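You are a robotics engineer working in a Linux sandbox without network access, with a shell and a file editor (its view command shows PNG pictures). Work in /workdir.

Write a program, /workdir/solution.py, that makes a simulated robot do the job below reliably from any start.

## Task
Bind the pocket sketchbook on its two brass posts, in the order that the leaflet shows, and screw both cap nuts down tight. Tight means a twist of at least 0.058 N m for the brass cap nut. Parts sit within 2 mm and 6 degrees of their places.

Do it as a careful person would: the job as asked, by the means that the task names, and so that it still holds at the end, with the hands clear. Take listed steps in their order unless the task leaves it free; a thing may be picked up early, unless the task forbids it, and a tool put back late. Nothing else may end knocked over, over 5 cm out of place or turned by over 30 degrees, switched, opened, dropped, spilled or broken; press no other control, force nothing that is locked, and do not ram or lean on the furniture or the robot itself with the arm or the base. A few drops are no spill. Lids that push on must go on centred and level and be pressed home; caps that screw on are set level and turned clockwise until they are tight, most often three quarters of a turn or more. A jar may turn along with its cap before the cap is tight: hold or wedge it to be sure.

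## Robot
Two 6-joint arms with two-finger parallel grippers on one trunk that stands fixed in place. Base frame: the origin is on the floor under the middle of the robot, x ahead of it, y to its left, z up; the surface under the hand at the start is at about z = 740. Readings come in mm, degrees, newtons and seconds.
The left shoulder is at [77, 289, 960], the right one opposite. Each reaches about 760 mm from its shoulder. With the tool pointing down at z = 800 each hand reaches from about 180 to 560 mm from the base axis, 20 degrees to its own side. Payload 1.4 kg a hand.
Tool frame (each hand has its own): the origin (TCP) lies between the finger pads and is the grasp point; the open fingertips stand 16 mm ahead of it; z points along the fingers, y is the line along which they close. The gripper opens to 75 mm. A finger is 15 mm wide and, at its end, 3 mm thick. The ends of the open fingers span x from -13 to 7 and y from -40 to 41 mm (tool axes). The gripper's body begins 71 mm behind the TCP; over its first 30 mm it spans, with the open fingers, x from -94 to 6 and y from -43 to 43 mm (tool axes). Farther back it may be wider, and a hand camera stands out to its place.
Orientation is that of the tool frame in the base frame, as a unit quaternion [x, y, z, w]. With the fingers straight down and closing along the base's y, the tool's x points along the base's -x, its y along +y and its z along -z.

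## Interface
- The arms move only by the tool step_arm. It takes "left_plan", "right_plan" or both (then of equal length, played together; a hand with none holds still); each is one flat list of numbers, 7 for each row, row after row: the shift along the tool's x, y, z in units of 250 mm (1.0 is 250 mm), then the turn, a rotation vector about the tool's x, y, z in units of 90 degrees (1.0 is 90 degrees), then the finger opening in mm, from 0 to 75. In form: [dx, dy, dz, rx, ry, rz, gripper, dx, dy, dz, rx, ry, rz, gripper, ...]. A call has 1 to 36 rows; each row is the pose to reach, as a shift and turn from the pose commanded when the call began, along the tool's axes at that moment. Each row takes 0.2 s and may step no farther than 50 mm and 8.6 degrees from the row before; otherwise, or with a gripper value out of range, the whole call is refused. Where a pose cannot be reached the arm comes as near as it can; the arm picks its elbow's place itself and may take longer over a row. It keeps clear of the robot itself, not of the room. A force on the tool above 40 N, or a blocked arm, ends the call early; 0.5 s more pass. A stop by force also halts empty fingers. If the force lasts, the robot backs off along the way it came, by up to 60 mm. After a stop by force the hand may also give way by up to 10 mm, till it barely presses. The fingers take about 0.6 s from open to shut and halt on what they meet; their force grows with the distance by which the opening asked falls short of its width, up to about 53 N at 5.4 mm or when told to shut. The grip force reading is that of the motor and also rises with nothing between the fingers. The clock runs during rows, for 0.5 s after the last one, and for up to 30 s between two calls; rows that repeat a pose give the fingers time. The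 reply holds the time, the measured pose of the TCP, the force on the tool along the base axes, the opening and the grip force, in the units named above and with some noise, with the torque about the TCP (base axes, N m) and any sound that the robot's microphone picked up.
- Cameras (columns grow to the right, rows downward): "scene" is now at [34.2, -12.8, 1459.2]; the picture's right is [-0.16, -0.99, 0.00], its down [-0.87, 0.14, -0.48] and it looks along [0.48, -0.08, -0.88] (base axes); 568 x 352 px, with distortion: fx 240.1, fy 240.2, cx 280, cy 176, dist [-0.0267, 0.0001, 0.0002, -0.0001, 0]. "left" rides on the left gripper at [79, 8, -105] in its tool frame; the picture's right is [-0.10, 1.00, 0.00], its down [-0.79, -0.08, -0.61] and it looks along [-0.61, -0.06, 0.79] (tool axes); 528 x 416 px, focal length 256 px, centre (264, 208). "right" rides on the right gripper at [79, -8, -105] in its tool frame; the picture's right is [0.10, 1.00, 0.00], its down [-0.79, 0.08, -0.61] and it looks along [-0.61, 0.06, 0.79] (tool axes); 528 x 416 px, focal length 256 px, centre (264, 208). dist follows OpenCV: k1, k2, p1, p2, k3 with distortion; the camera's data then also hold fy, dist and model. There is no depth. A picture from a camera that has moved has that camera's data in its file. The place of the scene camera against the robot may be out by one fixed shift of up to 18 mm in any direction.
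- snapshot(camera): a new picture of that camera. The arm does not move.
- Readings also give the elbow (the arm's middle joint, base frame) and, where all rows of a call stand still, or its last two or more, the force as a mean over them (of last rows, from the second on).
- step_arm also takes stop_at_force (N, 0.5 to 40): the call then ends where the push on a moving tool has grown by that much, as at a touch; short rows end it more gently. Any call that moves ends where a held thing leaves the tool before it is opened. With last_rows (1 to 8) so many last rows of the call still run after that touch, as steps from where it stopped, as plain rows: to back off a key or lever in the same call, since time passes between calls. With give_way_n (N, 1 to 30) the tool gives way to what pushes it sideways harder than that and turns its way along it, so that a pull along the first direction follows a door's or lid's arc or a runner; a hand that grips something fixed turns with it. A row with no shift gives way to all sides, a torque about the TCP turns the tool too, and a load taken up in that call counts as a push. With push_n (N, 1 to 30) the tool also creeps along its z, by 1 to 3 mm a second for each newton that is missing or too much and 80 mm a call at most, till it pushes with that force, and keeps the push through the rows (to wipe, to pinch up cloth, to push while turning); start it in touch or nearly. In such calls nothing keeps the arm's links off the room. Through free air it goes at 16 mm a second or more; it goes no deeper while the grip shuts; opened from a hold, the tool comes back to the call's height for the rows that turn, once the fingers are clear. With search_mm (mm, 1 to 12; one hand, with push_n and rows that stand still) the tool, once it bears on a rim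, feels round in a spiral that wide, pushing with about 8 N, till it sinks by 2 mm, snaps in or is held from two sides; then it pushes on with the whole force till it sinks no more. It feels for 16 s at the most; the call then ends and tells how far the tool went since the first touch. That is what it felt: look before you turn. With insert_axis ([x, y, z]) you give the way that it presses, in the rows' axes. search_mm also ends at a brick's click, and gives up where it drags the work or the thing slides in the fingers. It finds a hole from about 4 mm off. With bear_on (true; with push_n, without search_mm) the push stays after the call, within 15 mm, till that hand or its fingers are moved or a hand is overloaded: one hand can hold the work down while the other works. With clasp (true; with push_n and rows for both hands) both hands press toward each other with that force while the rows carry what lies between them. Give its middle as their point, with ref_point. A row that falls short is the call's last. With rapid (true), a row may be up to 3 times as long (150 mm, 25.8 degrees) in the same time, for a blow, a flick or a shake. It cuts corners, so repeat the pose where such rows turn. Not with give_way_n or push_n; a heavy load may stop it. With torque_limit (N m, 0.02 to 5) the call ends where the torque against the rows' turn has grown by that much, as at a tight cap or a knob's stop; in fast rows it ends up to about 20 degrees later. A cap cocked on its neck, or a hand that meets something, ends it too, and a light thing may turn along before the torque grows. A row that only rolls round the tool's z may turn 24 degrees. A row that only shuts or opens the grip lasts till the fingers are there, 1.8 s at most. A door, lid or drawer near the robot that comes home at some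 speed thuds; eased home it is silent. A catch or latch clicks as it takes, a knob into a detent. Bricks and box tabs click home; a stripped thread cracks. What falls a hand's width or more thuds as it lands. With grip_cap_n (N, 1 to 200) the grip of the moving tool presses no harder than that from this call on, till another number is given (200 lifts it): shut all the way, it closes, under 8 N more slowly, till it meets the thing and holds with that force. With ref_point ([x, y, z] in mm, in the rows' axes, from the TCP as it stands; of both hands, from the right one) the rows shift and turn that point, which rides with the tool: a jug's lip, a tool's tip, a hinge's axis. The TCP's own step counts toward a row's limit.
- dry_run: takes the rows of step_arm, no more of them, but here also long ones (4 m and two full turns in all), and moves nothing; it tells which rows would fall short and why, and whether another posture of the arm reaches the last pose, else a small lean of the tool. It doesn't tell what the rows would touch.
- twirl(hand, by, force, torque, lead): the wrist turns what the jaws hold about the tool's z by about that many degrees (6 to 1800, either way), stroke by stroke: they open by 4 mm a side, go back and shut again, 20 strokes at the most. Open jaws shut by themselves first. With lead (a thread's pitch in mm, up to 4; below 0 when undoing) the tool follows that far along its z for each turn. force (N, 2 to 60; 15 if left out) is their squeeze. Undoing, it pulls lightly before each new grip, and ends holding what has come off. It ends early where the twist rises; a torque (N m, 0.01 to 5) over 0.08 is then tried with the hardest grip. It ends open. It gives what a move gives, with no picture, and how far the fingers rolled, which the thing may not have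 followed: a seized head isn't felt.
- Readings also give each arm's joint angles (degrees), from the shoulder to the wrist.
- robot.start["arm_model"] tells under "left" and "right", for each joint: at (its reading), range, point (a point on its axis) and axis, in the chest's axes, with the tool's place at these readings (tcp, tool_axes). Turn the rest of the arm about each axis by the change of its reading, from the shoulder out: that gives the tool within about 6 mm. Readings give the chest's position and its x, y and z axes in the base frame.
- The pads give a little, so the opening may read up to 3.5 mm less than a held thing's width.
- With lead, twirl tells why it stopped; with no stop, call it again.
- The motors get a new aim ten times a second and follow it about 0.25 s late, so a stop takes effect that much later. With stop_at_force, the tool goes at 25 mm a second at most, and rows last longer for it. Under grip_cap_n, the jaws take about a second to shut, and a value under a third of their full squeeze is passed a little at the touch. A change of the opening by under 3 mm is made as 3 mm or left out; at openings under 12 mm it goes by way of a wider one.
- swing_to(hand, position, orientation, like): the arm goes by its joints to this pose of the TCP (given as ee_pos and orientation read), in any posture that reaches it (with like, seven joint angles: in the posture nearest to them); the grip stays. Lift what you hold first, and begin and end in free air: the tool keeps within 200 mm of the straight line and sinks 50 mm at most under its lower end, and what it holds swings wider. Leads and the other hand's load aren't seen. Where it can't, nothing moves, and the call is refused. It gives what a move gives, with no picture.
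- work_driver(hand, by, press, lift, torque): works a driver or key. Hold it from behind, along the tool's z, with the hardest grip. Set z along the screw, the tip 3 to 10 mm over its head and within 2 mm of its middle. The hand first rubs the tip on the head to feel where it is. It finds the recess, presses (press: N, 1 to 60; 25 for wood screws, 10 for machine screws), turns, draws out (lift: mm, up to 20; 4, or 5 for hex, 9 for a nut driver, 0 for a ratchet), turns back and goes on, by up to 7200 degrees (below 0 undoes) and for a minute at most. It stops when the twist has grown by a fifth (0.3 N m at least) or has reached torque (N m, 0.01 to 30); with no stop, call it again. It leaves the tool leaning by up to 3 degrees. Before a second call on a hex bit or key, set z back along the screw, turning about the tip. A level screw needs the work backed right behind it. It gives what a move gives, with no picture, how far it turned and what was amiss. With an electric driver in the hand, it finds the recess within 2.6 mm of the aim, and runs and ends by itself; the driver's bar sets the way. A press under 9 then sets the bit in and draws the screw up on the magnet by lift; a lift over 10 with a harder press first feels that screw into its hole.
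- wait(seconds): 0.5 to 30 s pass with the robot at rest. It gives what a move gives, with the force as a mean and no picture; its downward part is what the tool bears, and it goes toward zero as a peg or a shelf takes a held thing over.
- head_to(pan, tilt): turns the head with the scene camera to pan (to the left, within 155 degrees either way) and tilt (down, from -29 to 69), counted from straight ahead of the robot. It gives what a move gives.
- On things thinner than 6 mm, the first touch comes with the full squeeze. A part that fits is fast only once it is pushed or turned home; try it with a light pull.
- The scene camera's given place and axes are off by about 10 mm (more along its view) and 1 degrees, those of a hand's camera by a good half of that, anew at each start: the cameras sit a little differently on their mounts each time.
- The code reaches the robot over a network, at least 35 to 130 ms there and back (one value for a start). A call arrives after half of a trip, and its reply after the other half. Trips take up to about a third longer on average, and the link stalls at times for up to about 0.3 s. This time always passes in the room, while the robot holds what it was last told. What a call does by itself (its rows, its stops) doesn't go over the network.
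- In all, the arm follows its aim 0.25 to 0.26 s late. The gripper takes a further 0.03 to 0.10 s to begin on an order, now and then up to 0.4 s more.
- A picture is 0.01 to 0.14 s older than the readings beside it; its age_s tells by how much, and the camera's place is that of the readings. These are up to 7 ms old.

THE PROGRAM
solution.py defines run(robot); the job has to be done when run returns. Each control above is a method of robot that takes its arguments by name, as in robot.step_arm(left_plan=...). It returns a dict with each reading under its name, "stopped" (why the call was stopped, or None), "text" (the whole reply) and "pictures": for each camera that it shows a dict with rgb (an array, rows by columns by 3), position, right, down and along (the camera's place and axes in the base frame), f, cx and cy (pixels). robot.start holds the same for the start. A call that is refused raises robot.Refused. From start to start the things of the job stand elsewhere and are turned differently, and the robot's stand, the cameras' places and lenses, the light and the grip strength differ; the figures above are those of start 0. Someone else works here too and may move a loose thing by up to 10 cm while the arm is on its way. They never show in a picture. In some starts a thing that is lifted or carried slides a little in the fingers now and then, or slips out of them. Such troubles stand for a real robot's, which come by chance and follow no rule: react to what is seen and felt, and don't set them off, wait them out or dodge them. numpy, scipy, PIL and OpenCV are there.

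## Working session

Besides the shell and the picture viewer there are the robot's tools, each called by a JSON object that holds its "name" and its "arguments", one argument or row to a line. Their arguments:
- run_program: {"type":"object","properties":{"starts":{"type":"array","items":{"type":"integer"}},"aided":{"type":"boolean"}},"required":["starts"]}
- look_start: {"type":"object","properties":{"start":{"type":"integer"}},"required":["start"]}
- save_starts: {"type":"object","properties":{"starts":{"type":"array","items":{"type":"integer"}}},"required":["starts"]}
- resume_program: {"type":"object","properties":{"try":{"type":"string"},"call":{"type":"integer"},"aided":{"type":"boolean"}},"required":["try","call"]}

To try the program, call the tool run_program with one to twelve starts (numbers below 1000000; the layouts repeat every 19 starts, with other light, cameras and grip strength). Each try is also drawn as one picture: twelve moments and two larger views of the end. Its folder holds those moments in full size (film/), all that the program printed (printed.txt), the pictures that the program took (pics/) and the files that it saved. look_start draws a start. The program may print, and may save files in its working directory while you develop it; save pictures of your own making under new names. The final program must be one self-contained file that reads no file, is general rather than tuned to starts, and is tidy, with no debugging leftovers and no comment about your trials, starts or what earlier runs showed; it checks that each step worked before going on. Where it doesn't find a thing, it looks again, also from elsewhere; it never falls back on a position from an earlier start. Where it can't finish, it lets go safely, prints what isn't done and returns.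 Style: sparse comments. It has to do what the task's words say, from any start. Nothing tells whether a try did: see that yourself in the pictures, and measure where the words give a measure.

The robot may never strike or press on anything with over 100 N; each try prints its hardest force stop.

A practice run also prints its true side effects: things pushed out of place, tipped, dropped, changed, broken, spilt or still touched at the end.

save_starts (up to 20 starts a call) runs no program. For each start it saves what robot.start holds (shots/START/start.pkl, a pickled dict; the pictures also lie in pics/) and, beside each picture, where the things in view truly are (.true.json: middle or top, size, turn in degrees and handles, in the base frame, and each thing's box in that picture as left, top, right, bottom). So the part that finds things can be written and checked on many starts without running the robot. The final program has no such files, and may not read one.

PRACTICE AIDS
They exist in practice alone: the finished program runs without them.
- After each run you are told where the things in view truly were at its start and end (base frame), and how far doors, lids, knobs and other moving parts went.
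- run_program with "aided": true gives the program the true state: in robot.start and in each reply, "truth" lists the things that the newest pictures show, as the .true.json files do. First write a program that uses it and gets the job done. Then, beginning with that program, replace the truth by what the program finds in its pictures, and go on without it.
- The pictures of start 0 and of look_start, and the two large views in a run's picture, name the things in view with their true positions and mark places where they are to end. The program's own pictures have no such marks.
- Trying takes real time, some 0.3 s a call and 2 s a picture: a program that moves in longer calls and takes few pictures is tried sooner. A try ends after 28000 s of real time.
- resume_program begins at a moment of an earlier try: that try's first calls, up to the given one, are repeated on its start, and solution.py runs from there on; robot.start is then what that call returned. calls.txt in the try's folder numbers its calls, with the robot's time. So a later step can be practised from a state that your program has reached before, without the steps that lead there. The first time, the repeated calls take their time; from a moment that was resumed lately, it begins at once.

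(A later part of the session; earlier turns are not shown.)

View /workdir/tmp/a.png

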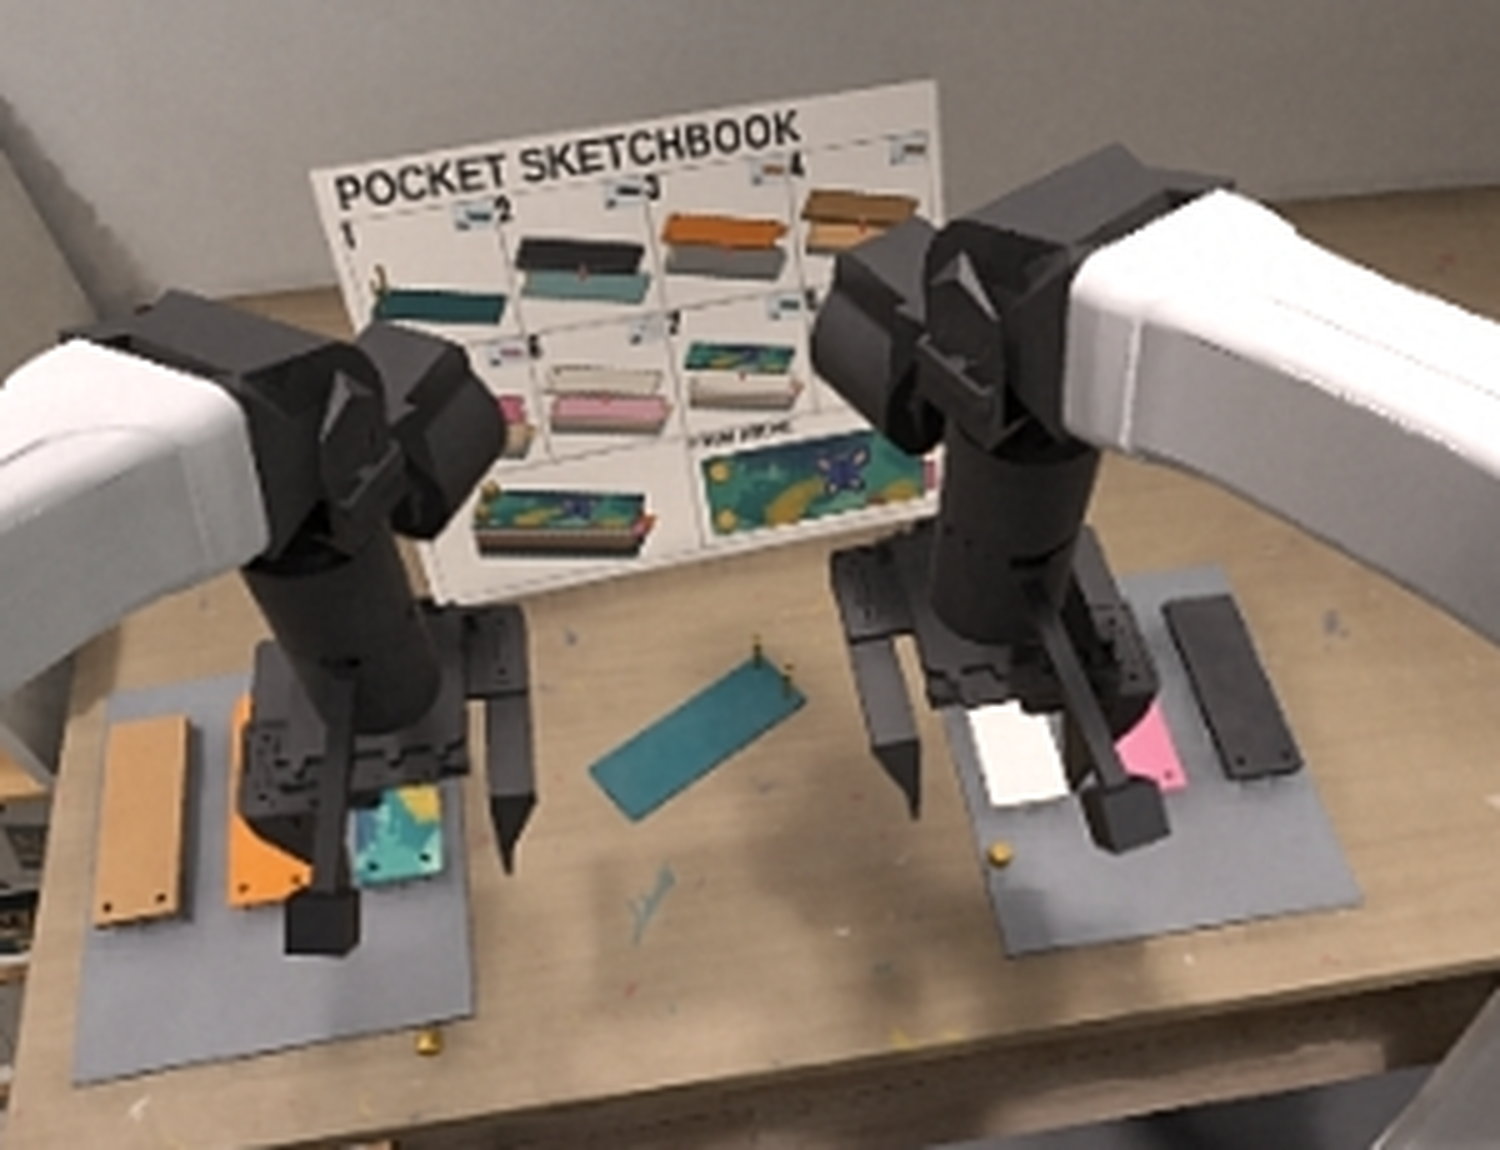

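```bash
cd /workdir; python3 -c "
from PIL import Image
for n,rng in enumerate([range(1,10),range(10,19)]):
    W=Image.new('RGB',(568*3,352*3))
    for i,s in enumerate(rng):
        W.paste(Image.open(f'shots/{s}/pics/000_scene.png'),(568*(i%3),352*(i//3)))
    W.save(f'tmp/m{n}.png')
"
```

```text
(no output)
```

View /workdir/tmp/m0.png

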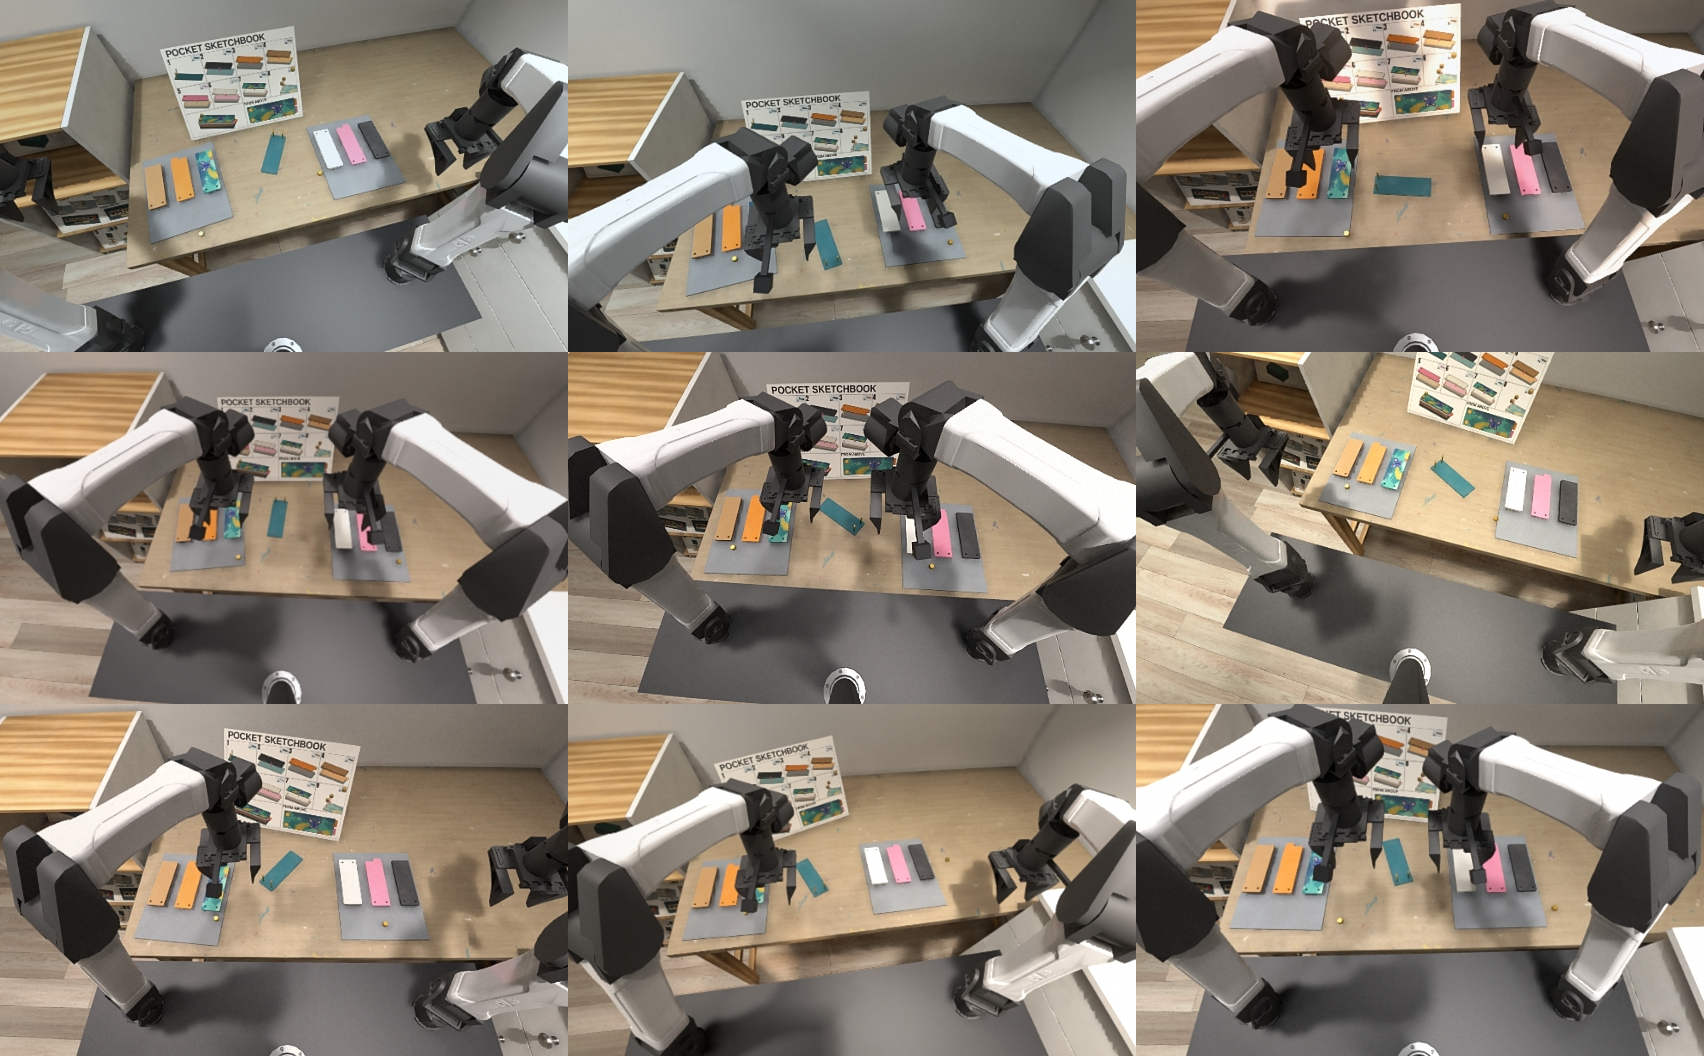

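View /workdir/tmp/m1.png

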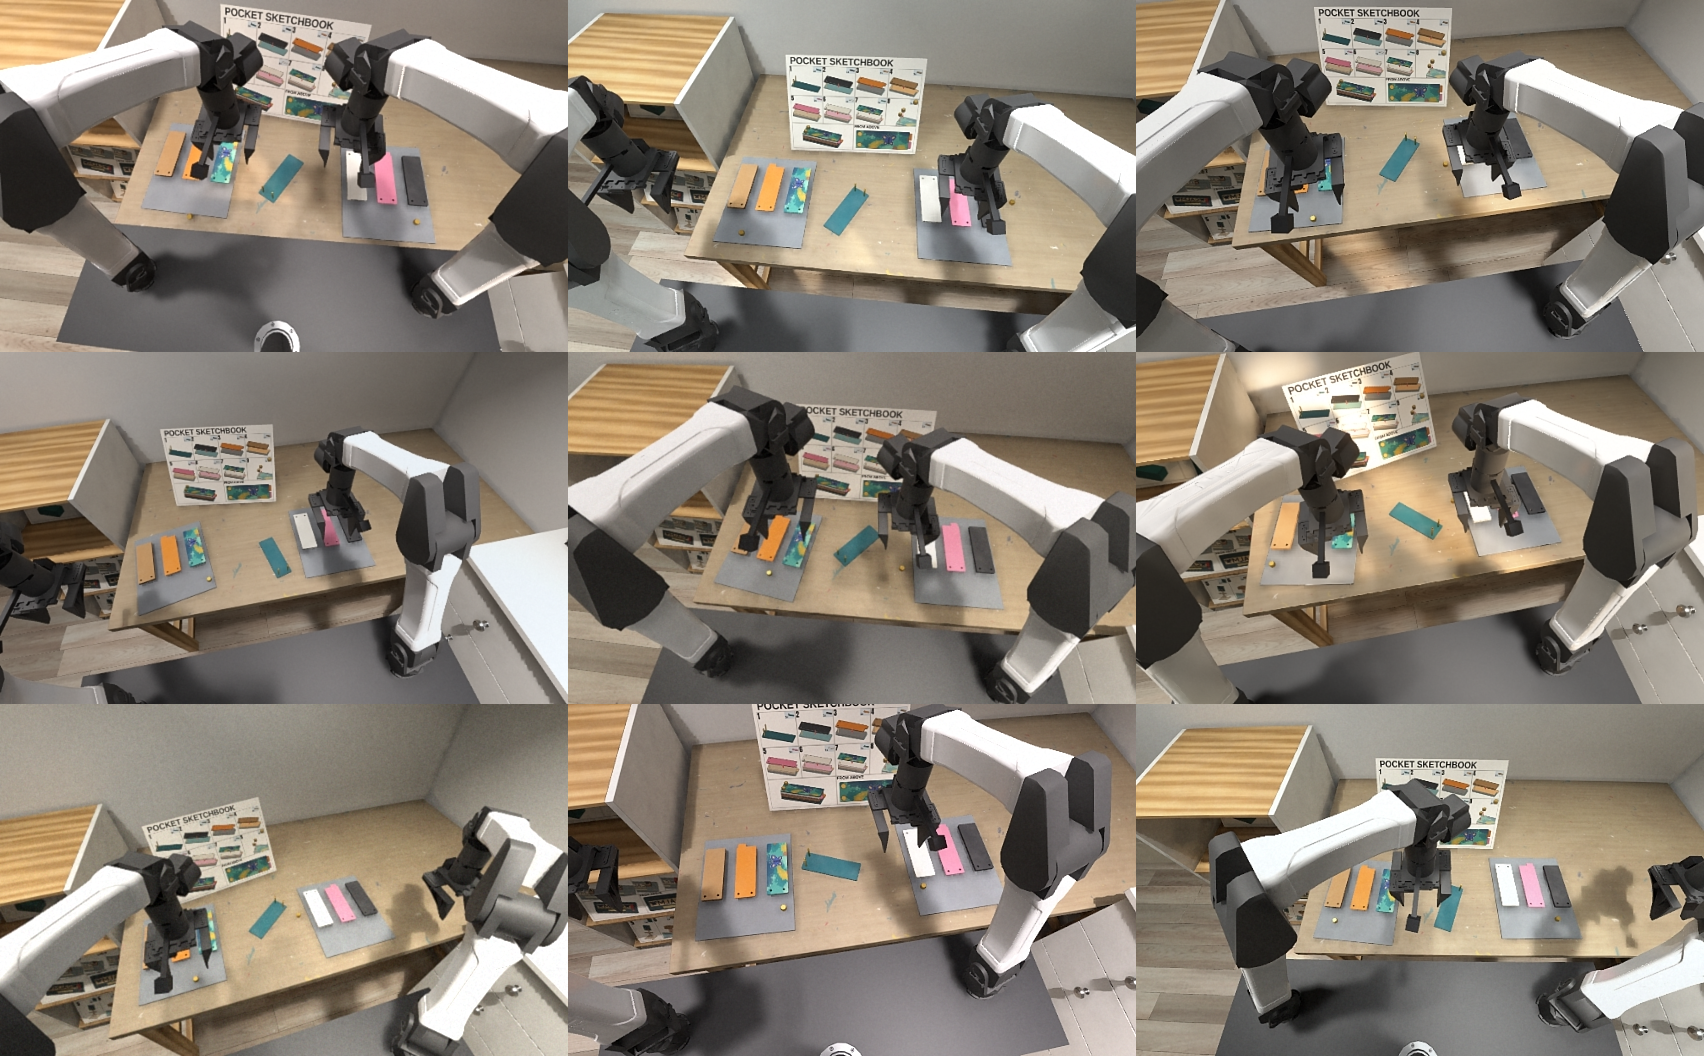

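```bash
cd /workdir; python3 -c "
from PIL import Image
W=Image.new('RGB',(1600,1300))
im=Image.open('shots/11/pics/000_scene.png'); W.paste(im.crop((210,45,370,165)).resize((800,600),Image.LANCZOS),(0,0))
im=Image.open('shots/12/pics/000_scene.png'); W.paste(im.crop((165,0,325,120)).resize((800,600),Image.LANCZOS),(800,0))
im=Image.open('shots/3/pics/000_left.png'); W.paste(im.resize((792,624),Image.LANCZOS),(0,620))
im=Image.open('shots/3/pics/000_right.png'); W.paste(im.resize((792,624),Image.LANCZOS),(800,620))
W.save('tmp/a.png')"
```

```text
(no output)
```

View /workdir/tmp/a.png

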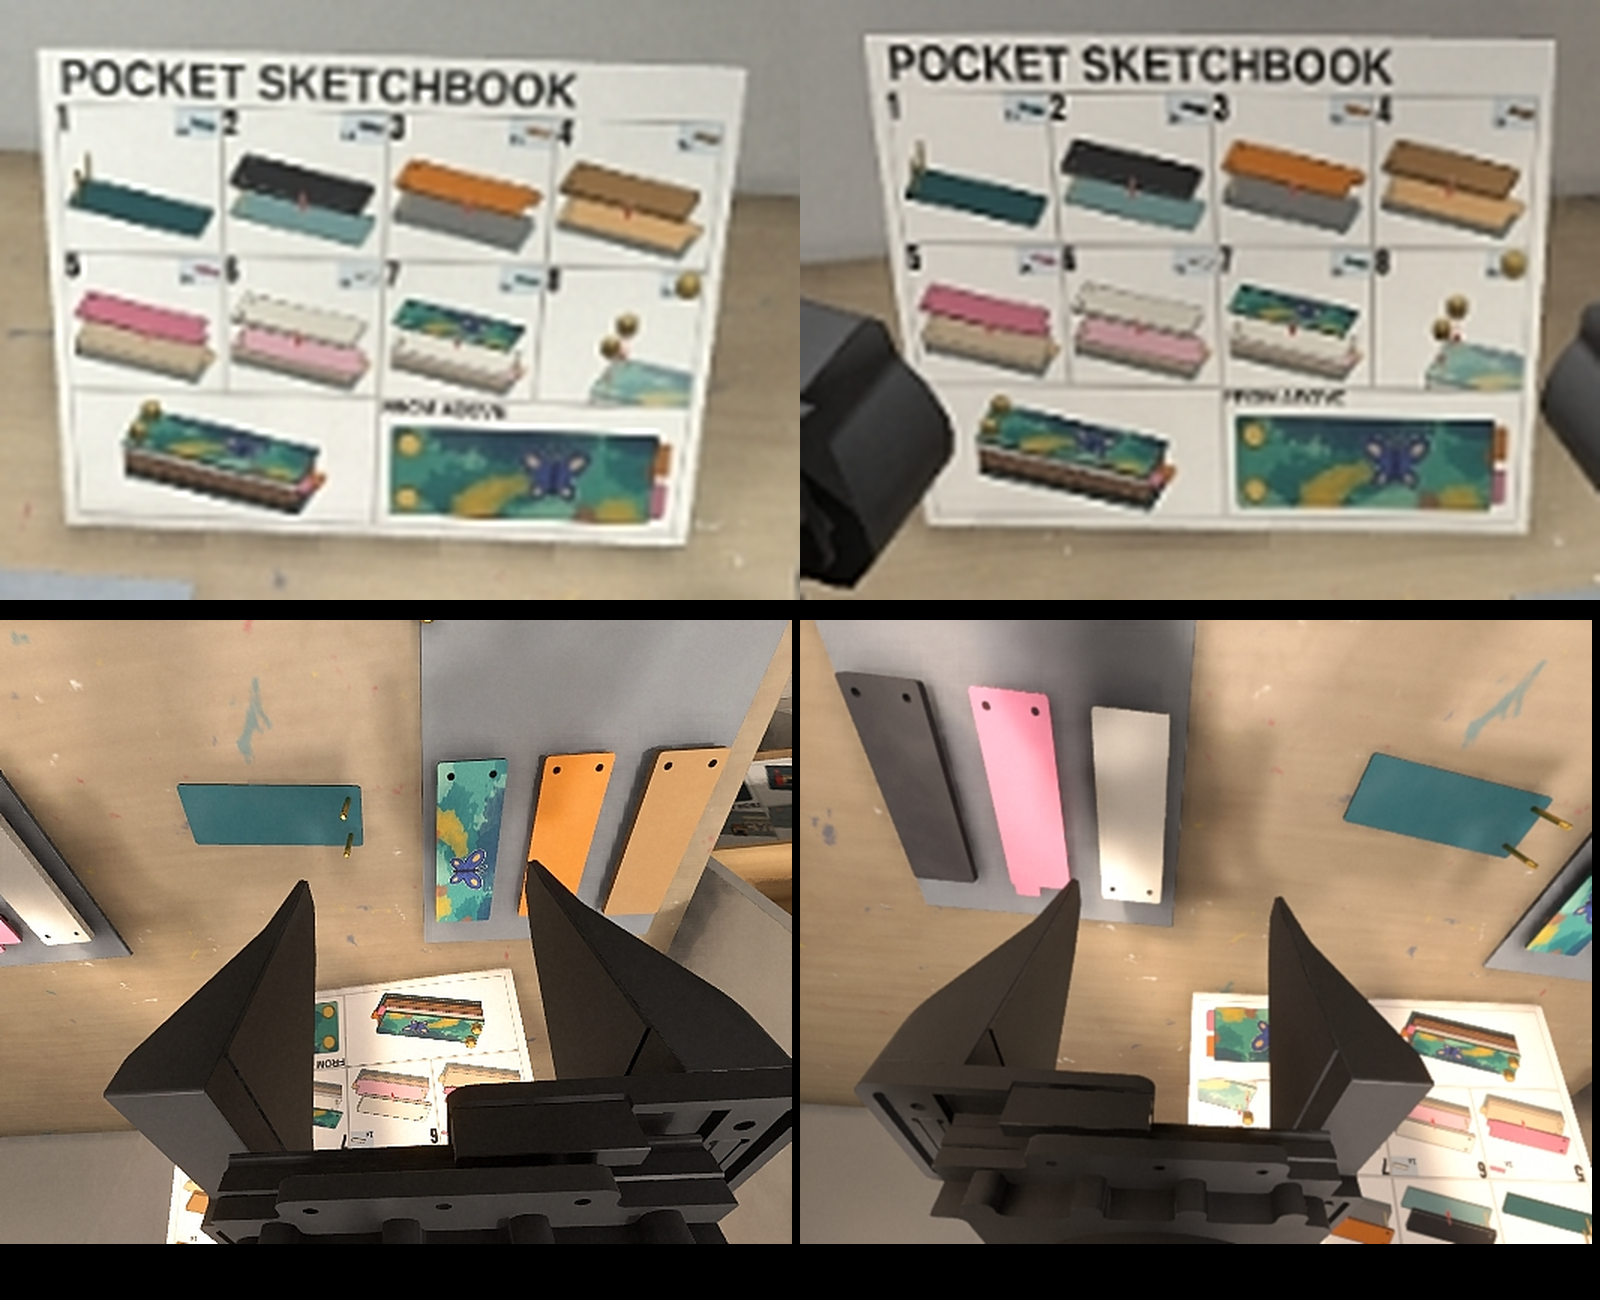

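{"name": "look_start", "arguments": {
  "start": 6
}}

```text
time: 0.0
left_ee_pos: [257.4, 472.7, 954.2]
left_orientation: [0.0, 1.0, 0.004, -0.003]
left_wrist_force: [0.4, 0.0, -0.7]
left_torque: [-0.01, 0.01, 0.01]
left_opening: 75.1
left_finger_force: 0.1
left_joint angles: [-35.2, 5.7, 0.0, 104.6, 69.7, 90.6, -35.2]
left_elbow: [97.9, 327.0, 1222.9]
right_ee_pos: [268.9, -456.9, 952.9]
right_orientation: [0.001, 1.0, -0.005, 0.0]
right_wrist_force: [0.2, 0.3, 0.8]
right_torque: [-0.04, 0.04, -0.02]
right_opening: 75.1
right_finger_force: 0.1
right_joint angles: [-31.6, 5.5, 0.0, 105.0, 69.2, 90.5, -31.4]
right_elbow: [98.8, -323.9, 1223.0]
chest position: [0.0, 0.2, 959.9]
chest axes: [[1.0, 0.0, 0.0], [0.0, 1.0, 0.0], [0.0, 0.0, 1.0]]
head pan, tilt: [14.9, 67.3]
pictures: runs/002_start6/pics/000_scene.png, runs/002_start6/pics/000_right.png, runs/002_start6/pics/000_left.png
```

```bash
cd /workdir; cat > solution.py <<'E'
import numpy as np, time
from scipy.spatial.transform import Rotation as Rot
def pose(r,h):
    return np.array(r[h+'_ee_pos']), Rot.from_quat(r[h+'_orientation'])
def run(robot):
    r=robot.start
    print([a for a in dir(robot) if not a.startswith('_')])
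    print(r.keys()); print(r.get('truth'))
    def go(h,dp,rv=(0,0,0),g=75,n=4,hold=0,**k):
        nonlocal r
        p,R=pose(r,h)
        d=R.inv().apply(dp)/250; v=R.inv().apply(rv)/90
        rows=[]
        for i in range(1,n+1+hold):
            a=min(i/n,1)
            rows+= list(d*a)+list(v*a)+[g]
        t=time.time()
        r=robot.step_arm(**{h+'_plan':[float(x) for x in rows]},**k)
        p2,R2=pose(r,h)
        print('cmd',dp,rv,'got',np.round(p2-p,2),np.round((R2*R.inv()).as_rotvec(degrees=True),2),'F',r[h+'_wrist_force'],'t',r['time'],'pics',list(r['pictures']),round(time.time()-t,2))
    go('left',(0,0,0))
    print(r['text']); print(r.keys())
    go('left',(80,100,-60),n=6)
    print(r['text'])
    go('left',(0,0,0))
    for i in range(6): go('left',(1,0,0),n=1)
    for i in range(6): go('left',(-1,0,0),n=1)
    for i in range(6): go('left',(0,1,0),n=1)
    for i in range(6): go('left',(0,-1,0),n=1)
    for i in range(6): go('left',(0,0,1),n=1)
    for i in range(6): go('left',(0,0,-1),n=1)
    t=time.time(); s=robot.snapshot(camera='left'); print(s['text'],s.keys(),time.time()-t); print(s.get('truth'))
    print(robot.dry_run(left_plan=[0,0,0,0,0,1.9,75])['text'])
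    print(robot.dry_run(left_plan=[-2,0,0,0,0,0,75]))
    print(robot.wait(seconds=0.5)['text'])
    s=robot.head_to(pan=0,tilt=60); print(s['text'],list(s['pictures']))
E
```

```text
(no output)
```

{"name": "run_program", "arguments": {
  "starts": [0],
  "aided": true
}}

```text
start 0: the program ran to its end; ended at 37 s after 44 calls; force stops 0; side effects: none; picture: runs/003_start0/film.png
truly, at the start (base frame, mm): sketchbook back middle [506.0, -27.0, 762.0], turned 121.0 degrees; black page block middle [481.0, -415.0, 759.0], turned 0.0 degrees; orange divider middle [495.0, 270.0, 756.0], turned 2.0 degrees; kraft page block middle [487.0, 354.0, 759.0], turned 2.0 degrees; pink divider middle [486.0, -330.0, 756.0], turned 0.0 degrees; white page block middle [484.0, -245.0, 759.0], turned 180.0 degrees; painted cover middle [494.0, 185.0, 757.0], turned 2.0 degrees; brass cap nut middle [300.0, 167.0, 748.0], turned -88.0 degrees; brass cap nut middle [372.0, -216.0, 752.0], turned -91.0 degrees; cover board middle [461.0, 269.0, 747.0], turned -88.0 degrees; pages board middle [452.0, -330.0, 747.0], turned -90.0 degrees
truly, at the end (base frame, mm): sketchbook back middle [506.0, -27.0, 762.0], turned 121.0 degrees; black page block middle [481.0, -415.0, 759.0], turned 0.0 degrees; orange divider middle [495.0, 270.0, 756.0], turned 2.0 degrees; kraft page block middle [487.0, 354.0, 759.0], turned 2.0 degrees; pink divider middle [486.0, -330.0, 756.0], turned 0.0 degrees; white page block middle [484.0, -245.0, 759.0], turned 180.0 degrees; painted cover middle [494.0, 185.0, 757.0], turned 2.0 degrees; brass cap nut middle [300.0, 167.0, 748.0], turned -88.0 degrees; brass cap nut middle [372.0, -216.0, 752.0], turned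 -91.0 degrees; cover board middle [461.0, 269.0, 747.0], turned -88.0 degrees; pages board middle [452.0, -330.0, 747.0], turned -90.0 degrees
.0, -330.0, 756.0], 'size': [168.0, 54.0, 3.0], 'yaw': 0.0, 'tilt': 0, 'foot_top_z': [755.0, 758.0]}, {'name': 'white page block', 'centre': [484.0, -245.0, 759.0], 'size': [157.0, 54.0, 8.0], 'yaw': 180.0, 'tilt': 0, 'foot_top_z': [755.0, 763.0]}, {'name': 'painted cover', 'centre': [494.0, 185.0, 757.0], 'size': [160.0, 56.0, 4.0], 'yaw': 2.0, 'tilt': 0, 'foot_top_z': [755.0, 759.0]}, {'name': 'brass cap nut', 'centre': [300.0, 167.0, 748.0], 'size': [15.0, 15.0, 12.0], 'yaw': -88.0, 'tilt': 90, 'foot_top_z': [737.0, 758.0]}, {'name': 'brass cap nut', 'centre': [372.0, -216.0, 752.0], 'size': [15.0, 15.0, 12.0], 'yaw': -91.0, 'tilt': 0, 'foot_top_z': [746.0, 758.0]}, {'name': 'cover board', 'centre': [461.0, 269.0, 747.0], 'size': [250.0, 300.0, 15.0], 'yaw': -88.0, 'tilt': 0, 'foot_top_z': [740.0, 755.0]}, {'name': 'pages board', 'centre': [452.0, -330.0, 747.0], 'size': [250.0, 300.0, 15.0], 'yaw': -90.0, 'tilt': 0, 'foot_top_z': [740.0, 755.0]}], 'pictures': {}}
time: 35.6
left_ee_pos: [394.7, 216.3, 895.0]
left_orientation: [0.001, 1.0, 0.003, 0.002]
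left_wrist_force: [0.6, 0.1, -0.2]
left_mean force: [0.88, 0.04, 0.77]
left_torque: [0.05, 0.02, -0.01]
left_opening: 75.1
left_finger_force: 0.0
left_joint angles: [12.6, 27.5, 0.0, 89.7, 62.7, 90.4, 12.5]
left_elbow: [198.8, 269.1, 1194.0]
right_ee_pos: [296.5, -155.0, 987.1]
right_orientation: [0.001, 1.0, 0.003, 0.002]
right_wrist_force: [0.2, 0.0, -0.3]
right_mean force: [0.1, -0.23, -0.1]
right_torque: [0.01, -0.01, -0.01]
right_opening: 75.1
right_finger_force: 0.1
right_joint angles: [27.2, 9.2, 0.0, 92.9, 77.5, 89.7, 27.3]
right_elbow: [115.1, -271.0, 1221.0]
chest position: [-0.1, -0.0, 959.9]
chest axes: [[1.0, 0.0, 0.0], [0.0, 1.0, 0.0], [0.0, 0.0, 1.0]]
head pan, tilt: [-9.1, 61.2]
time: 36.9
left_ee_pos: [394.7, 216.3, 895.0]
left_orientation: [0.001, 1.0, 0.003, 0.002]
left_wrist_force: [0.2, -1.0, 0.5]
left_torque: [0.04, 0.01, -0.01]
left_opening: 75.1
left_finger_force: 0.1
left_joint angles: [12.6, 27.5, 0.0, 89.7, 62.7, 90.4, 12.5]
left_elbow: [198.8, 269.1, 1194.0]
right_ee_pos: [296.5, -154.9, 987.1]
right_orientation: [0.001, 1.0, 0.003, 0.002]
right_wrist_force: [-0.7, 0.7, 0.8]
right_torque: [0.0, -0.01, 0.03]
right_opening: 75.1
right_finger_force: 0.2
right_joint angles: [27.2, 9.2, 0.0, 92.9, 77.5, 89.7, 27.3]
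right_elbow: [115.1, -271.0, 1221.0]
chest position: [-0.1, -0.0, 959.9]
chest axes: [[1.0, 0.0, 0.0], [0.0, 1.0, 0.0], [0.0, 0.0, 1.0]]
head pan, tilt: [-0.1, 60.0] []
```

```bash
cd /workdir; ls -R runs/003_start0; cut -c1-400 runs/003_start0/printed.txt | head -130; head -5 runs/003_start0/calls.txt
```

```text
runs/003_start0:
calls.txt
film
film.png
pics
printed.txt
solution.py

runs/003_start0/film:
00_0s.png
01_5s.png
02_5s.png
03_11s.png
04_17s.png
05_17s.png
06_23s.png
07_23s.png
08_28s.png
09_34s.png
10_34s.png
11_37s.png

runs/003_start0/pics:
000_left.json
000_left.png
000_right.json
000_right.png
000_scene.json
000_scene.png
046_left.json
046_left.png
['Refused', 'start']
dict_keys(['stopped', 'text', 'time', 'left_ee_pos', 'left_orientation', 'left_wrist_force', 'left_torque', 'left_opening', 'left_finger_force', 'left_joint angles', 'left_elbow', 'right_ee_pos', 'right_orientation', 'right_wrist_force', 'right_torque', 'right_opening', 'right_finger_force', 'right_joint angles', 'right_elbow', 'chest position', 'chest axes', 'head pan, tilt', 'truth', 'pictures',
[{'name': 'sketchbook back', 'centre': [506.0, -27.0, 762.0], 'size': [160.0, 56.0, 45.0], 'yaw': 121.0, 'tilt': 0, 'foot_top_z': [740.0, 785.0]}, {'name': 'black page block', 'centre': [481.0, -415.0, 759.0], 'size': [157.0, 54.0, 8.0], 'yaw': 0.0, 'tilt': 0, 'foot_top_z': [755.0, 763.0]}, {'name': 'orange divider', 'centre': [495.0, 270.0, 756.0], 'size': [168.0, 54.0, 3.0], 'yaw': 2.0, 'tilt': 
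cmd (0, 0, 0) (0, 0, 0) got [0.1 0.2 0. ] [0. 0. 0.] F [0.2, -0.5, 0.4] t 1.4 pics [] 0.59
time: 1.4
left_ee_pos: [314.7, 114.8, 954.9]
left_orientation: [0.0, 1.0, 0.001, 0.002]
left_wrist_force: [0.2, -0.5, 0.4]
left_mean force: [0.07, 0.07, 0.25]
left_torque: [0.0, -0.01, 0.0]
left_opening: 75.1
left_finger_force: 0.0
left_joint angles: [31.9, 17.4, 0.0, 90.1, 72.3, 90.2, 31.9]
left_elbow: [144.0, 247.9, 1212.1]
right_ee_pos: [296.5, -155.0, 987.1]
right_orientation: [0.001, 1.0, 0.003, 0.002]
right_wrist_force: [0.2, 0.1, 0.3]
right_mean force: [0.01, -0.18, 0.21]
right_torque: [-0.01, 0.02, -0.01]
right_opening: 75.1
right_finger_force: 0.1
right_joint angles: [27.2, 9.2, 0.0, 92.9, 77.5, 89.7, 27.3]
right_elbow: [115.1, -271.0, 1221.0]
left joints allow a turn about the tool's z of: [160.0, -80.0]
chest position: [-0.1, -0.0, 959.9]
chest axes: [[1.0, 0.0, 0.0], [0.0, 1.0, 0.0], [0.0, 0.0, 1.0]]
head pan, tilt: [-9.1, 61.2]
dict_keys(['stopped', 'text', 'time', 'left_ee_pos', 'left_orientation', 'left_wrist_force', 'left_mean force', 'left_torque', 'left_opening', 'left_finger_force', 'left_joint angles', 'left_elbow', 'right_ee_pos', 'right_orientation', 'right_wrist_force', 'right_mean force', 'right_torque', 'right_opening', 'right_finger_force', 'right_joint angles', 'right_elbow', "left joints allow a turn about
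cmd (80, 100, -60) (0, 0, 0) got [ 78.5 100.  -59.5] [0.34 0.   0.  ] F [-5.1, -0.2, -1.5] t 3.2 pics [] 0.77
time: 3.2
left_ee_pos: [393.2, 214.8, 895.4]
left_orientation: [0.0, 1.0, 0.004, 0.002]
left_wrist_force: [-5.1, -0.2, -1.5]
left_torque: [0.03, 0.05, 0.06]
left_opening: 75.1
left_finger_force: 0.1
left_joint angles: [12.9, 27.3, 0.0, 89.9, 62.7, 90.4, 12.9]
left_elbow: [198.1, 268.8, 1194.8]
right_ee_pos: [296.5, -155.0, 987.1]
right_orientation: [0.001, 1.0, 0.003, 0.002]
right_wrist_force: [0.2, 0.4, 0.8]
right_torque: [0.03, 0.05, 0.01]
right_opening: 75.1
right_finger_force: 0.0
right_joint angles: [27.2, 9.2, 0.0, 92.9, 77.5, 89.7, 27.3]
right_elbow: [115.1, -271.0, 1221.0]
left joints allow a turn about the tool's z of: [130.0, -110.0]
chest position: [-0.1, -0.0, 959.9]
chest axes: [[1.0, 0.0, 0.0], [0.0, 1.0, 0.0], [0.0, 0.0, 1.0]]
head pan, tilt: [-9.1, 61.2]
cmd (0, 0, 0) (0, 0, 0) got [0.  0.2 0.2] [-0.   -0.    0.11] F [-2.3, -0.4, -1.0] t 4.6 pics [] 0.57
cmd (1, 0, 0) (0, 0, 0) got [ 1.5 -0.2 -0.1] [-0.23 -0.   -0.  ] F [-2.5, 0.3, -1.0] t 5.5 pics [] 0.37
cmd (1, 0, 0) (0, 0, 0) got [ 0.9 -0.3 -0.1] [ 0.   -0.11 -0.  ] F [-1.9, 0.4, 0.1] t 6.3 pics [] 0.61
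cmd (1, 0, 0) (0, 0, 0) got [ 0.9 -0.2 -0.2] [0. 0. 0.] F [-1.8, 0.8, -0.6] t 7.1 pics [] 0.42
cmd (1, 0, 0) (0, 0, 0) got [1.2 0.  0.4] [ 0.11 -0.11  0.  ] F [-1.0, 0.6, -0.8] t 7.9 pics [] 1.15
cmd (1, 0, 0) (0, 0, 0) got [ 1.4  0.6 -0.9] [ 0.    0.   -0.11] F [-2.2, 0.4, -0.9] t 8.7 pics [] 0.36
cmd (1, 0, 0) (0, 0, 0) got [ 0.6 -0.2  0.8] [0. 0. 0.] F [-2.8, -0.9, -1.0] t 9.6 pics [] 0.43
cmd (-1, 0, 0) (0, 0, 0) got [ 0.1 -0.1  0. ] [0. 0. 0.] F [-2.4, -0.1, 0.1] t 10.4 pics [] 0.39
cmd (-1, 0, 0) (0, 0, 0) got [0.  0.  0.1] [0. 0. 0.] F [1.1, 0.0, 1.4] t 11.2 pics [] 0.37
cmd (-1, 0, 0) (0, 0, 0) got [-1.9  0.1 -1.4] [0.   0.23 0.  ] F [2.5, -0.5, 1.2] t 12.0 pics [] 0.7
cmd (-1, 0, 0) (0, 0, 0) got [-1.1 -0.3 -1.1] [0.11 0.23 0.  ] F [1.7, -1.7, 0.4] t 12.8 pics [] 0.48
cmd (-1, 0, 0) (0, 0, 0) got [-1.3  0.5 -0.4] [0.   0.11 0.  ] F [1.3, -0.7, 0.4] t 13.7 pics [] 0.42
cmd (-1, 0, 0) (0, 0, 0) got [-1.2  0.8  0.8] [0. 0. 0.] F [2.0, -0.2, 0.1] t 14.5 pics [] 0.37
cmd (0, 1, 0) (0, 0, 0) got [-0.2  0.3 -0.5] [0. 0. 0.] F [1.7, -0.3, 0.0] t 15.3 pics [] 0.36
cmd (0, 1, 0) (0, 0, 0) got [0.  0.  0.5] [-0.   -0.11 -0.12] F [-3.3, 2.0, -0.3] t 16.1 pics [] 0.34
cmd (0, 1, 0) (0, 0, 0) got [0.1 1.2 0. ] [-0.   -0.    0.11] F [1.3, -1.9, 0.3] t 16.9 pics [] 0.36
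cmd (0, 1, 0) (0, 0, 0) got [0.1 0.7 0. ] [0.   0.11 0.  ] F [0.7, -0.4, 0.3] t 17.8 pics [] 0.63
cmd (0, 1, 0) (0, 0, 0) got [-0.2  1.  -0.6] [0. 0. 0.] F [2.2, -0.6, -0.1] t 18.6 pics [] 0.35
cmd (0, 1, 0) (0, 0, 0) got [0.2 1.6 0. ] [0. 0. 0.] F [1.7, -1.0, 0.0] t 19.4 pics [] 0.55
cmd (0, -1, 0) (0, 0, 0) got [-0.1 -0.5  0. ] [-0.    0.12 -0.11] F [-0.5, -0.5, -0.8] t 20.2 pics [] 0.52
cmd (0, -1, 0) (0, 0, 0) got [-0.1 -0.5 -0.1] [0. 0. 0.] F [0.5, 0.5, -0.7] t 21.1 pics [] 0.59
cmd (0, -1, 0) (0, 0, 0) got [-0.3 -0.4  0.1] [0. 0. 0.] F [0.0, 0.6, -0.2] t 21.9 pics [] 0.39
cmd (0, -1, 0) (0, 0, 0) got [-0.1 -0.3  0. ] [-0.   -0.11 -0.  ] F [0.5, 0.2, -0.5] t 22.7 pics [] 0.5
cmd (0, -1, 0) (0, 0, 0) got [ 0.  -1.2  0.1] [0. 0. 0.] F [0.8, 0.7, -0.3] t 23.5 pics [] 0.96
cmd (0, -1, 0) (0, 0, 0) got [-0.5 -1.1  0.2] [0. 0. 0.] F [-0.4, -1.0, -0.7] t 24.3 pics [] 0.69
cmd (0, 0, 1) (0, 0, 0) got [0. 0. 0.] [0. 0. 0.] F [0.3, 0.1, 0.3] t 25.2 pics [] 0.69
cmd (0, 0, 1) (0, 0, 0) got [ 0.5 -0.1  0.6] [-0.    0.   -0.11] F [-5.3, 1.3, -2.0] t 26.0 pics [] 0.71
cmd (0, 0, 1) (0, 0, 0) got [0.  0.1 1. ] [0. 0. 0.] F [-1.6, -0.2, -1.9] t 26.8 pics [] 0.67
cmd (0, 0, 1) (0, 0, 0) got [0.5 0.  0.8] [0. 0. 0.] F [-0.5, -1.1, -0.6] t 27.6 pics [] 0.68
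cmd (0, 0, 1) (0, 0, 0) got [ 0.1 -0.4  0.8] [0. 0. 0.] F [-0.5, 0.3, -0.7] t 28.4 pics [] 0.67
cmd (0, 0, 1) (0, 0, 0) got [-0.5  0.   1.1] [0. 0. 0.] F [-0.6, -0.3, -0.4] t 29.3 pics [] 0.83
cmd (0, 0, -1) (0, 0, 0) got [ 0.2 -0.1  0. ] [-0.11 -0.11 -0.  ] F [0.6, -0.1, -0.3] t 30.1 pics [] 0.52
cmd (0, 0, -1) (0, 0, 0) got [0.1 0.  0. ] [0. 0. 0.] F [0.4, 0.2, -0.6] t 30.9 pics [] 0.55
cmd (0, 0, -1) (0, 0, 0) got [ 0.2 -0.1 -0.5] [-0.   -0.11 -0.  ] F [2.6, 0.2, 0.2] t 31.7 pics [] 0.41
cmd (0, 0, -1) (0, 0, 0) got [0.3 0.  0. ] [0. 0. 0.] F [0.8, 0.2, 0.7] t 32.5 pics [] 0.52
cmd (0, 0, -1) (0, 0, 0) got [ 0.   0.  -0.5] [0. 0. 0.] F [0.6, 0.9, 1.0] t 33.4 pics [] 0.49
cmd (0, 0, -1) (0, 0, 0) got [ 0.2  0.4 -1.5] [-0.   -0.11  0.11] F [1.0, 0.5, 0.4] t 34.2 pics [] 0.36
taken dict_keys(['stopped', 'text', 'taken', 'truth', 'pictures']) 0.6885726451873779
[{'name': 'sketchbook back', 'centre': [506.0, -27.0, 762.0], 'size': [160.0, 56.0, 45.0], 'yaw': 121.0, 'tilt': 0, 'foot_top_z': [740.0, 785.0]}, {'name': 'black page block', 'centre': [481.0, -415.0, 759.0], 'size': [157.0, 54.0, 8.0], 'yaw': 0.0, 'tilt': 0, 'foot_top_z': [755.0, 763.0]}, {'name': 'orange divider', 'centre': [495.0, 270.0, 756.0], 'size': [168.0, 54.0, 3.0], 'yaw': 2.0, 'tilt': 
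left hand would fall short: row 1 (row 1: joint 6 at its end (1 is at the shoulder); short by 1.0 mm and 33.0 degrees; no clear posture reaches the last pose from here)
{'stopped': None, 'text': 'left hand would fall short: row 1 (row 1: joint 4 at its end (1 is at the shoulder); short by 383.0 mm and 0.0 degrees; no clear posture reaches the last pose from here)', 'left hand would fall short': 'row 1 (row 1: joint 4 at its end (1 is at the shoulder); short by 383.0 mm and 0.0 degrees; no clear posture reaches the last pose from here)', 'truth': [{'name': 'sketch
time: 35.6
left_ee_pos: [394.7, 216.3, 895.0]
left_orientation: [0.001, 1.0, 0.003, 0.002]
left_wrist_force: [0.6, 0.1, -0.2]
left_mean force: [0.88, 0.04, 0.77]
left_torque: [0.05, 0.02, -0.01]
left_opening: 75.1
left_finger_force: 0.0
left_joint angles: [12.6, 27.5, 0.0, 89.7, 62.7, 90.4, 12.5]
left_elbow: [198.8, 269.1, 1194.0]
right_ee_pos: [296.5, -155.0, 987.1]
right_orientation: [0.001, 1.0, 0.003, 0.002]
right_wrist_force: [0.2, 0.0, -0.3]
right_mean force: [0.1, -0.23, -0.1]
right_torque: [0.01, -0.01, -0.01]
right_opening: 75.1
right_finger_force: 0.1
right_joint angles: [27.2, 9.2, 0.0, 92.9, 77.5, 89.7, 27.3]
right_elbow: [115.1, -271.0, 1221.0]
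chest position: [-0.1, -0.0, 959.9]
chest axes: [[1.0, 0.0, 0.0], [0.0, 1.0, 0.0], [0.0, 0.0, 1.0]]
head pan, tilt: [-9.1, 61.2]
time: 36.9
left_ee_pos: [394.7, 216.3, 895.0]
left_orientation: [0.001, 1.0, 0.003, 0.002]
left_wrist_force: [0.2, -1.0, 0.5]
left_torque: [0.04, 0.01, -0.01]
left_opening: 75.1
left_finger_force: 0.1
left_joint angles: [12.6, 27.5, 0.0, 89.7, 62.7, 90.4, 12.5]
left_elbow: [198.8, 269.1, 1194.0]
right_ee_pos: [296.5, -154.9, 987.1]
right_orientation: [0.001, 1.0, 0.003, 0.002]
right_wrist_force: [-0.7, 0.7, 0.8]
right_torque: [0.0, -0.01, 0.03]
right_opening: 75.1
right_finger_force: 0.2
right_joint angles: [27.2, 9.2, 0.0, 92.9, 77.5, 89.7, 27.3]
right_elbow: [115.1, -271.0, 1221.0]
1 1.4 s step_arm
2 3.2 s step_arm
3 4.6 s step_arm
4 5.5 s step_arm
5 6.3 s step_arm
```

```bash
cd /workdir; mkdir -p dev; cat > dev/base0.py <<'E'
import numpy as np, time, pickle
from scipy.spatial.transform import Rotation as Rot
DOWN=Rot.from_quat([0,1,0,0])
def ori(yaw,pitch=0):
    return Rot.from_euler('z',yaw,degrees=True)*Rot.from_euler('y',pitch,degrees=True)*DOWN
class B:
    def __init__(s,robot):
        s.robot=robot; s.r=robot.start; s.g={'left':75,'right':75}; s.log=[]
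        s.truth={}
        s.upd(s.r)
    def upd(s,r):
        for t in r.get('truth',[]) or []:
            n=t['name']
            if 'nut' in n: n+=' L' if t['centre'][1]>0 else ' R'
            s.truth[n]=t
    def pose(s,h):
        return np.array(s.r[h+'_ee_pos']), Rot.from_quat(s.r[h+'_orientation'])
    def go(s,h,p=None,R=None,g=None,step=30,hold=1,**k):
        p0,R0=s.pose(h)
        if p is None: p=p0
        if R is None: R=R0
        if g is not None: s.g[h]=g
        d=R0.inv().apply(np.array(p,float)-p0); v=(R0.inv()*R).as_rotvec(degrees=True)
        n=int(max(1,np.ceil(np.linalg.norm(d)/step),np.ceil(np.linalg.norm(v)/8)))
        n=min(n,36-hold)
        rows=[]
        for i in range(1,n+1+hold):
            a=min(i/n,1); rows+=list(d*a/250)+list(v*a/90)+[s.g[h]]
        s.r=s.robot.step_arm(**{h+'_plan':[float(x) for x in rows]},**k)
        p1,R1=s.pose(h)
        print(h,'go',np.round(p,1),'err',np.round(p1-p,1),np.round((R1*R.inv()).as_rotvec(degrees=True),1),'F',s.r[h+'_wrist_force'],'open',s.r[h+'_opening'],s.r[h+'_finger_force'],s.r['stopped'])
    def snap(s,c,tag=''):
        r=s.robot.snapshot(camera=c); s.upd(r)
        s.log.append(dict(tag=tag,cam=c,pic=r['pictures'][c],r={k:v for k,v in s.r.items() if k not in('pictures','text')},truth=r.get('truth')))
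        print('snap',len(s.log)-1,c,tag)
    def save(s):
        pickle.dump(s.log,open('log.pkl','wb'))
E
cat dev/base0.py > solution.py; cat >> solution.py <<'E'
def run(robot):
    b=B(robot)
    T=b.truth
    b.go('right',[330,-330,950],ori(0))
    for g in (75,55,30,15,0):
        b.go('left',g=g,hold=5); b.snap('left','open%d'%g)
    b.go('left',g=75,hold=4)
    for n in ('painted cover','orange divider','kraft page block'):
        c=np.array(T[n]['centre'])
        b.go('left',[c[0]-20,c[1],840],ori(0)); b.snap('left',n+' 840')
        b.go('left',[c[0]-20,c[1],795],ori(0)); b.snap('left',n+' 795')
        b.go('left',[c[0]-20,c[1],840],ori(0))
    b.go('left',[330,167,840],ori(0)); b.snap('left','nut 840')
    b.go('left',[330,167,785],ori(0)); b.snap('left','nut 785')
    b.go('left',[330,167,850],ori(0))
    b.go('left',[400,200,800],ori(0,-35)); b.snap('left','low view')
    b.go('left',[330,300,900],ori(0))
    for n in ('black page block','pink divider','white page block'):
        c=np.array(T[n]['centre'])
        b.go('right',[c[0]-20,c[1],840],ori(0)); b.snap('right',n+' 840')
        b.go('right',[c[0]-20,c[1],795],ori(0)); b.snap('right',n+' 795')
        b.go('right',[c[0]-20,c[1],840],ori(0))
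    b.go('right',[400,-216,840],ori(0)); b.snap('right','nut 840')
    b.go('right',[400,-216,785],ori(0)); b.snap('right','nut 785')
    b.go('right',[400,-216,870],ori(0))
    c=np.array(T['sketchbook back']['centre'])
    b.go('right',[c[0],c[1],880],ori(0)); b.snap('right','back 0')
    b.go('right',[c[0],c[1],880],ori(60)); b.snap('right','back 60')
    b.go('right',[c[0],c[1],880],ori(121)); b.snap('right','back 121')
    u=np.array([np.cos(np.radians(121)),np.sin(np.radians(121)),0])
    for z in (840,810,790):
        b.go('right',[*(c-20*u)[:2],z],ori(121)); b.snap('right','back 121 %d'%z)
    b.go('right',[*(c-20*u)[:2],850],ori(121))
    b.go('right',[*(c-70*u)[:2],850],ori(0))
    b.go('right',[*(c-70*u)[:2],810],ori(0)); b.snap('right','post')
    b.go('right',[*(c-70*u-[30,0,0])[:2],800],ori(0,-30)); b.snap('right','post')
    b.go('right',[400,-200,900],ori(0))
    b.save()
E
```

```text
(no output)
```

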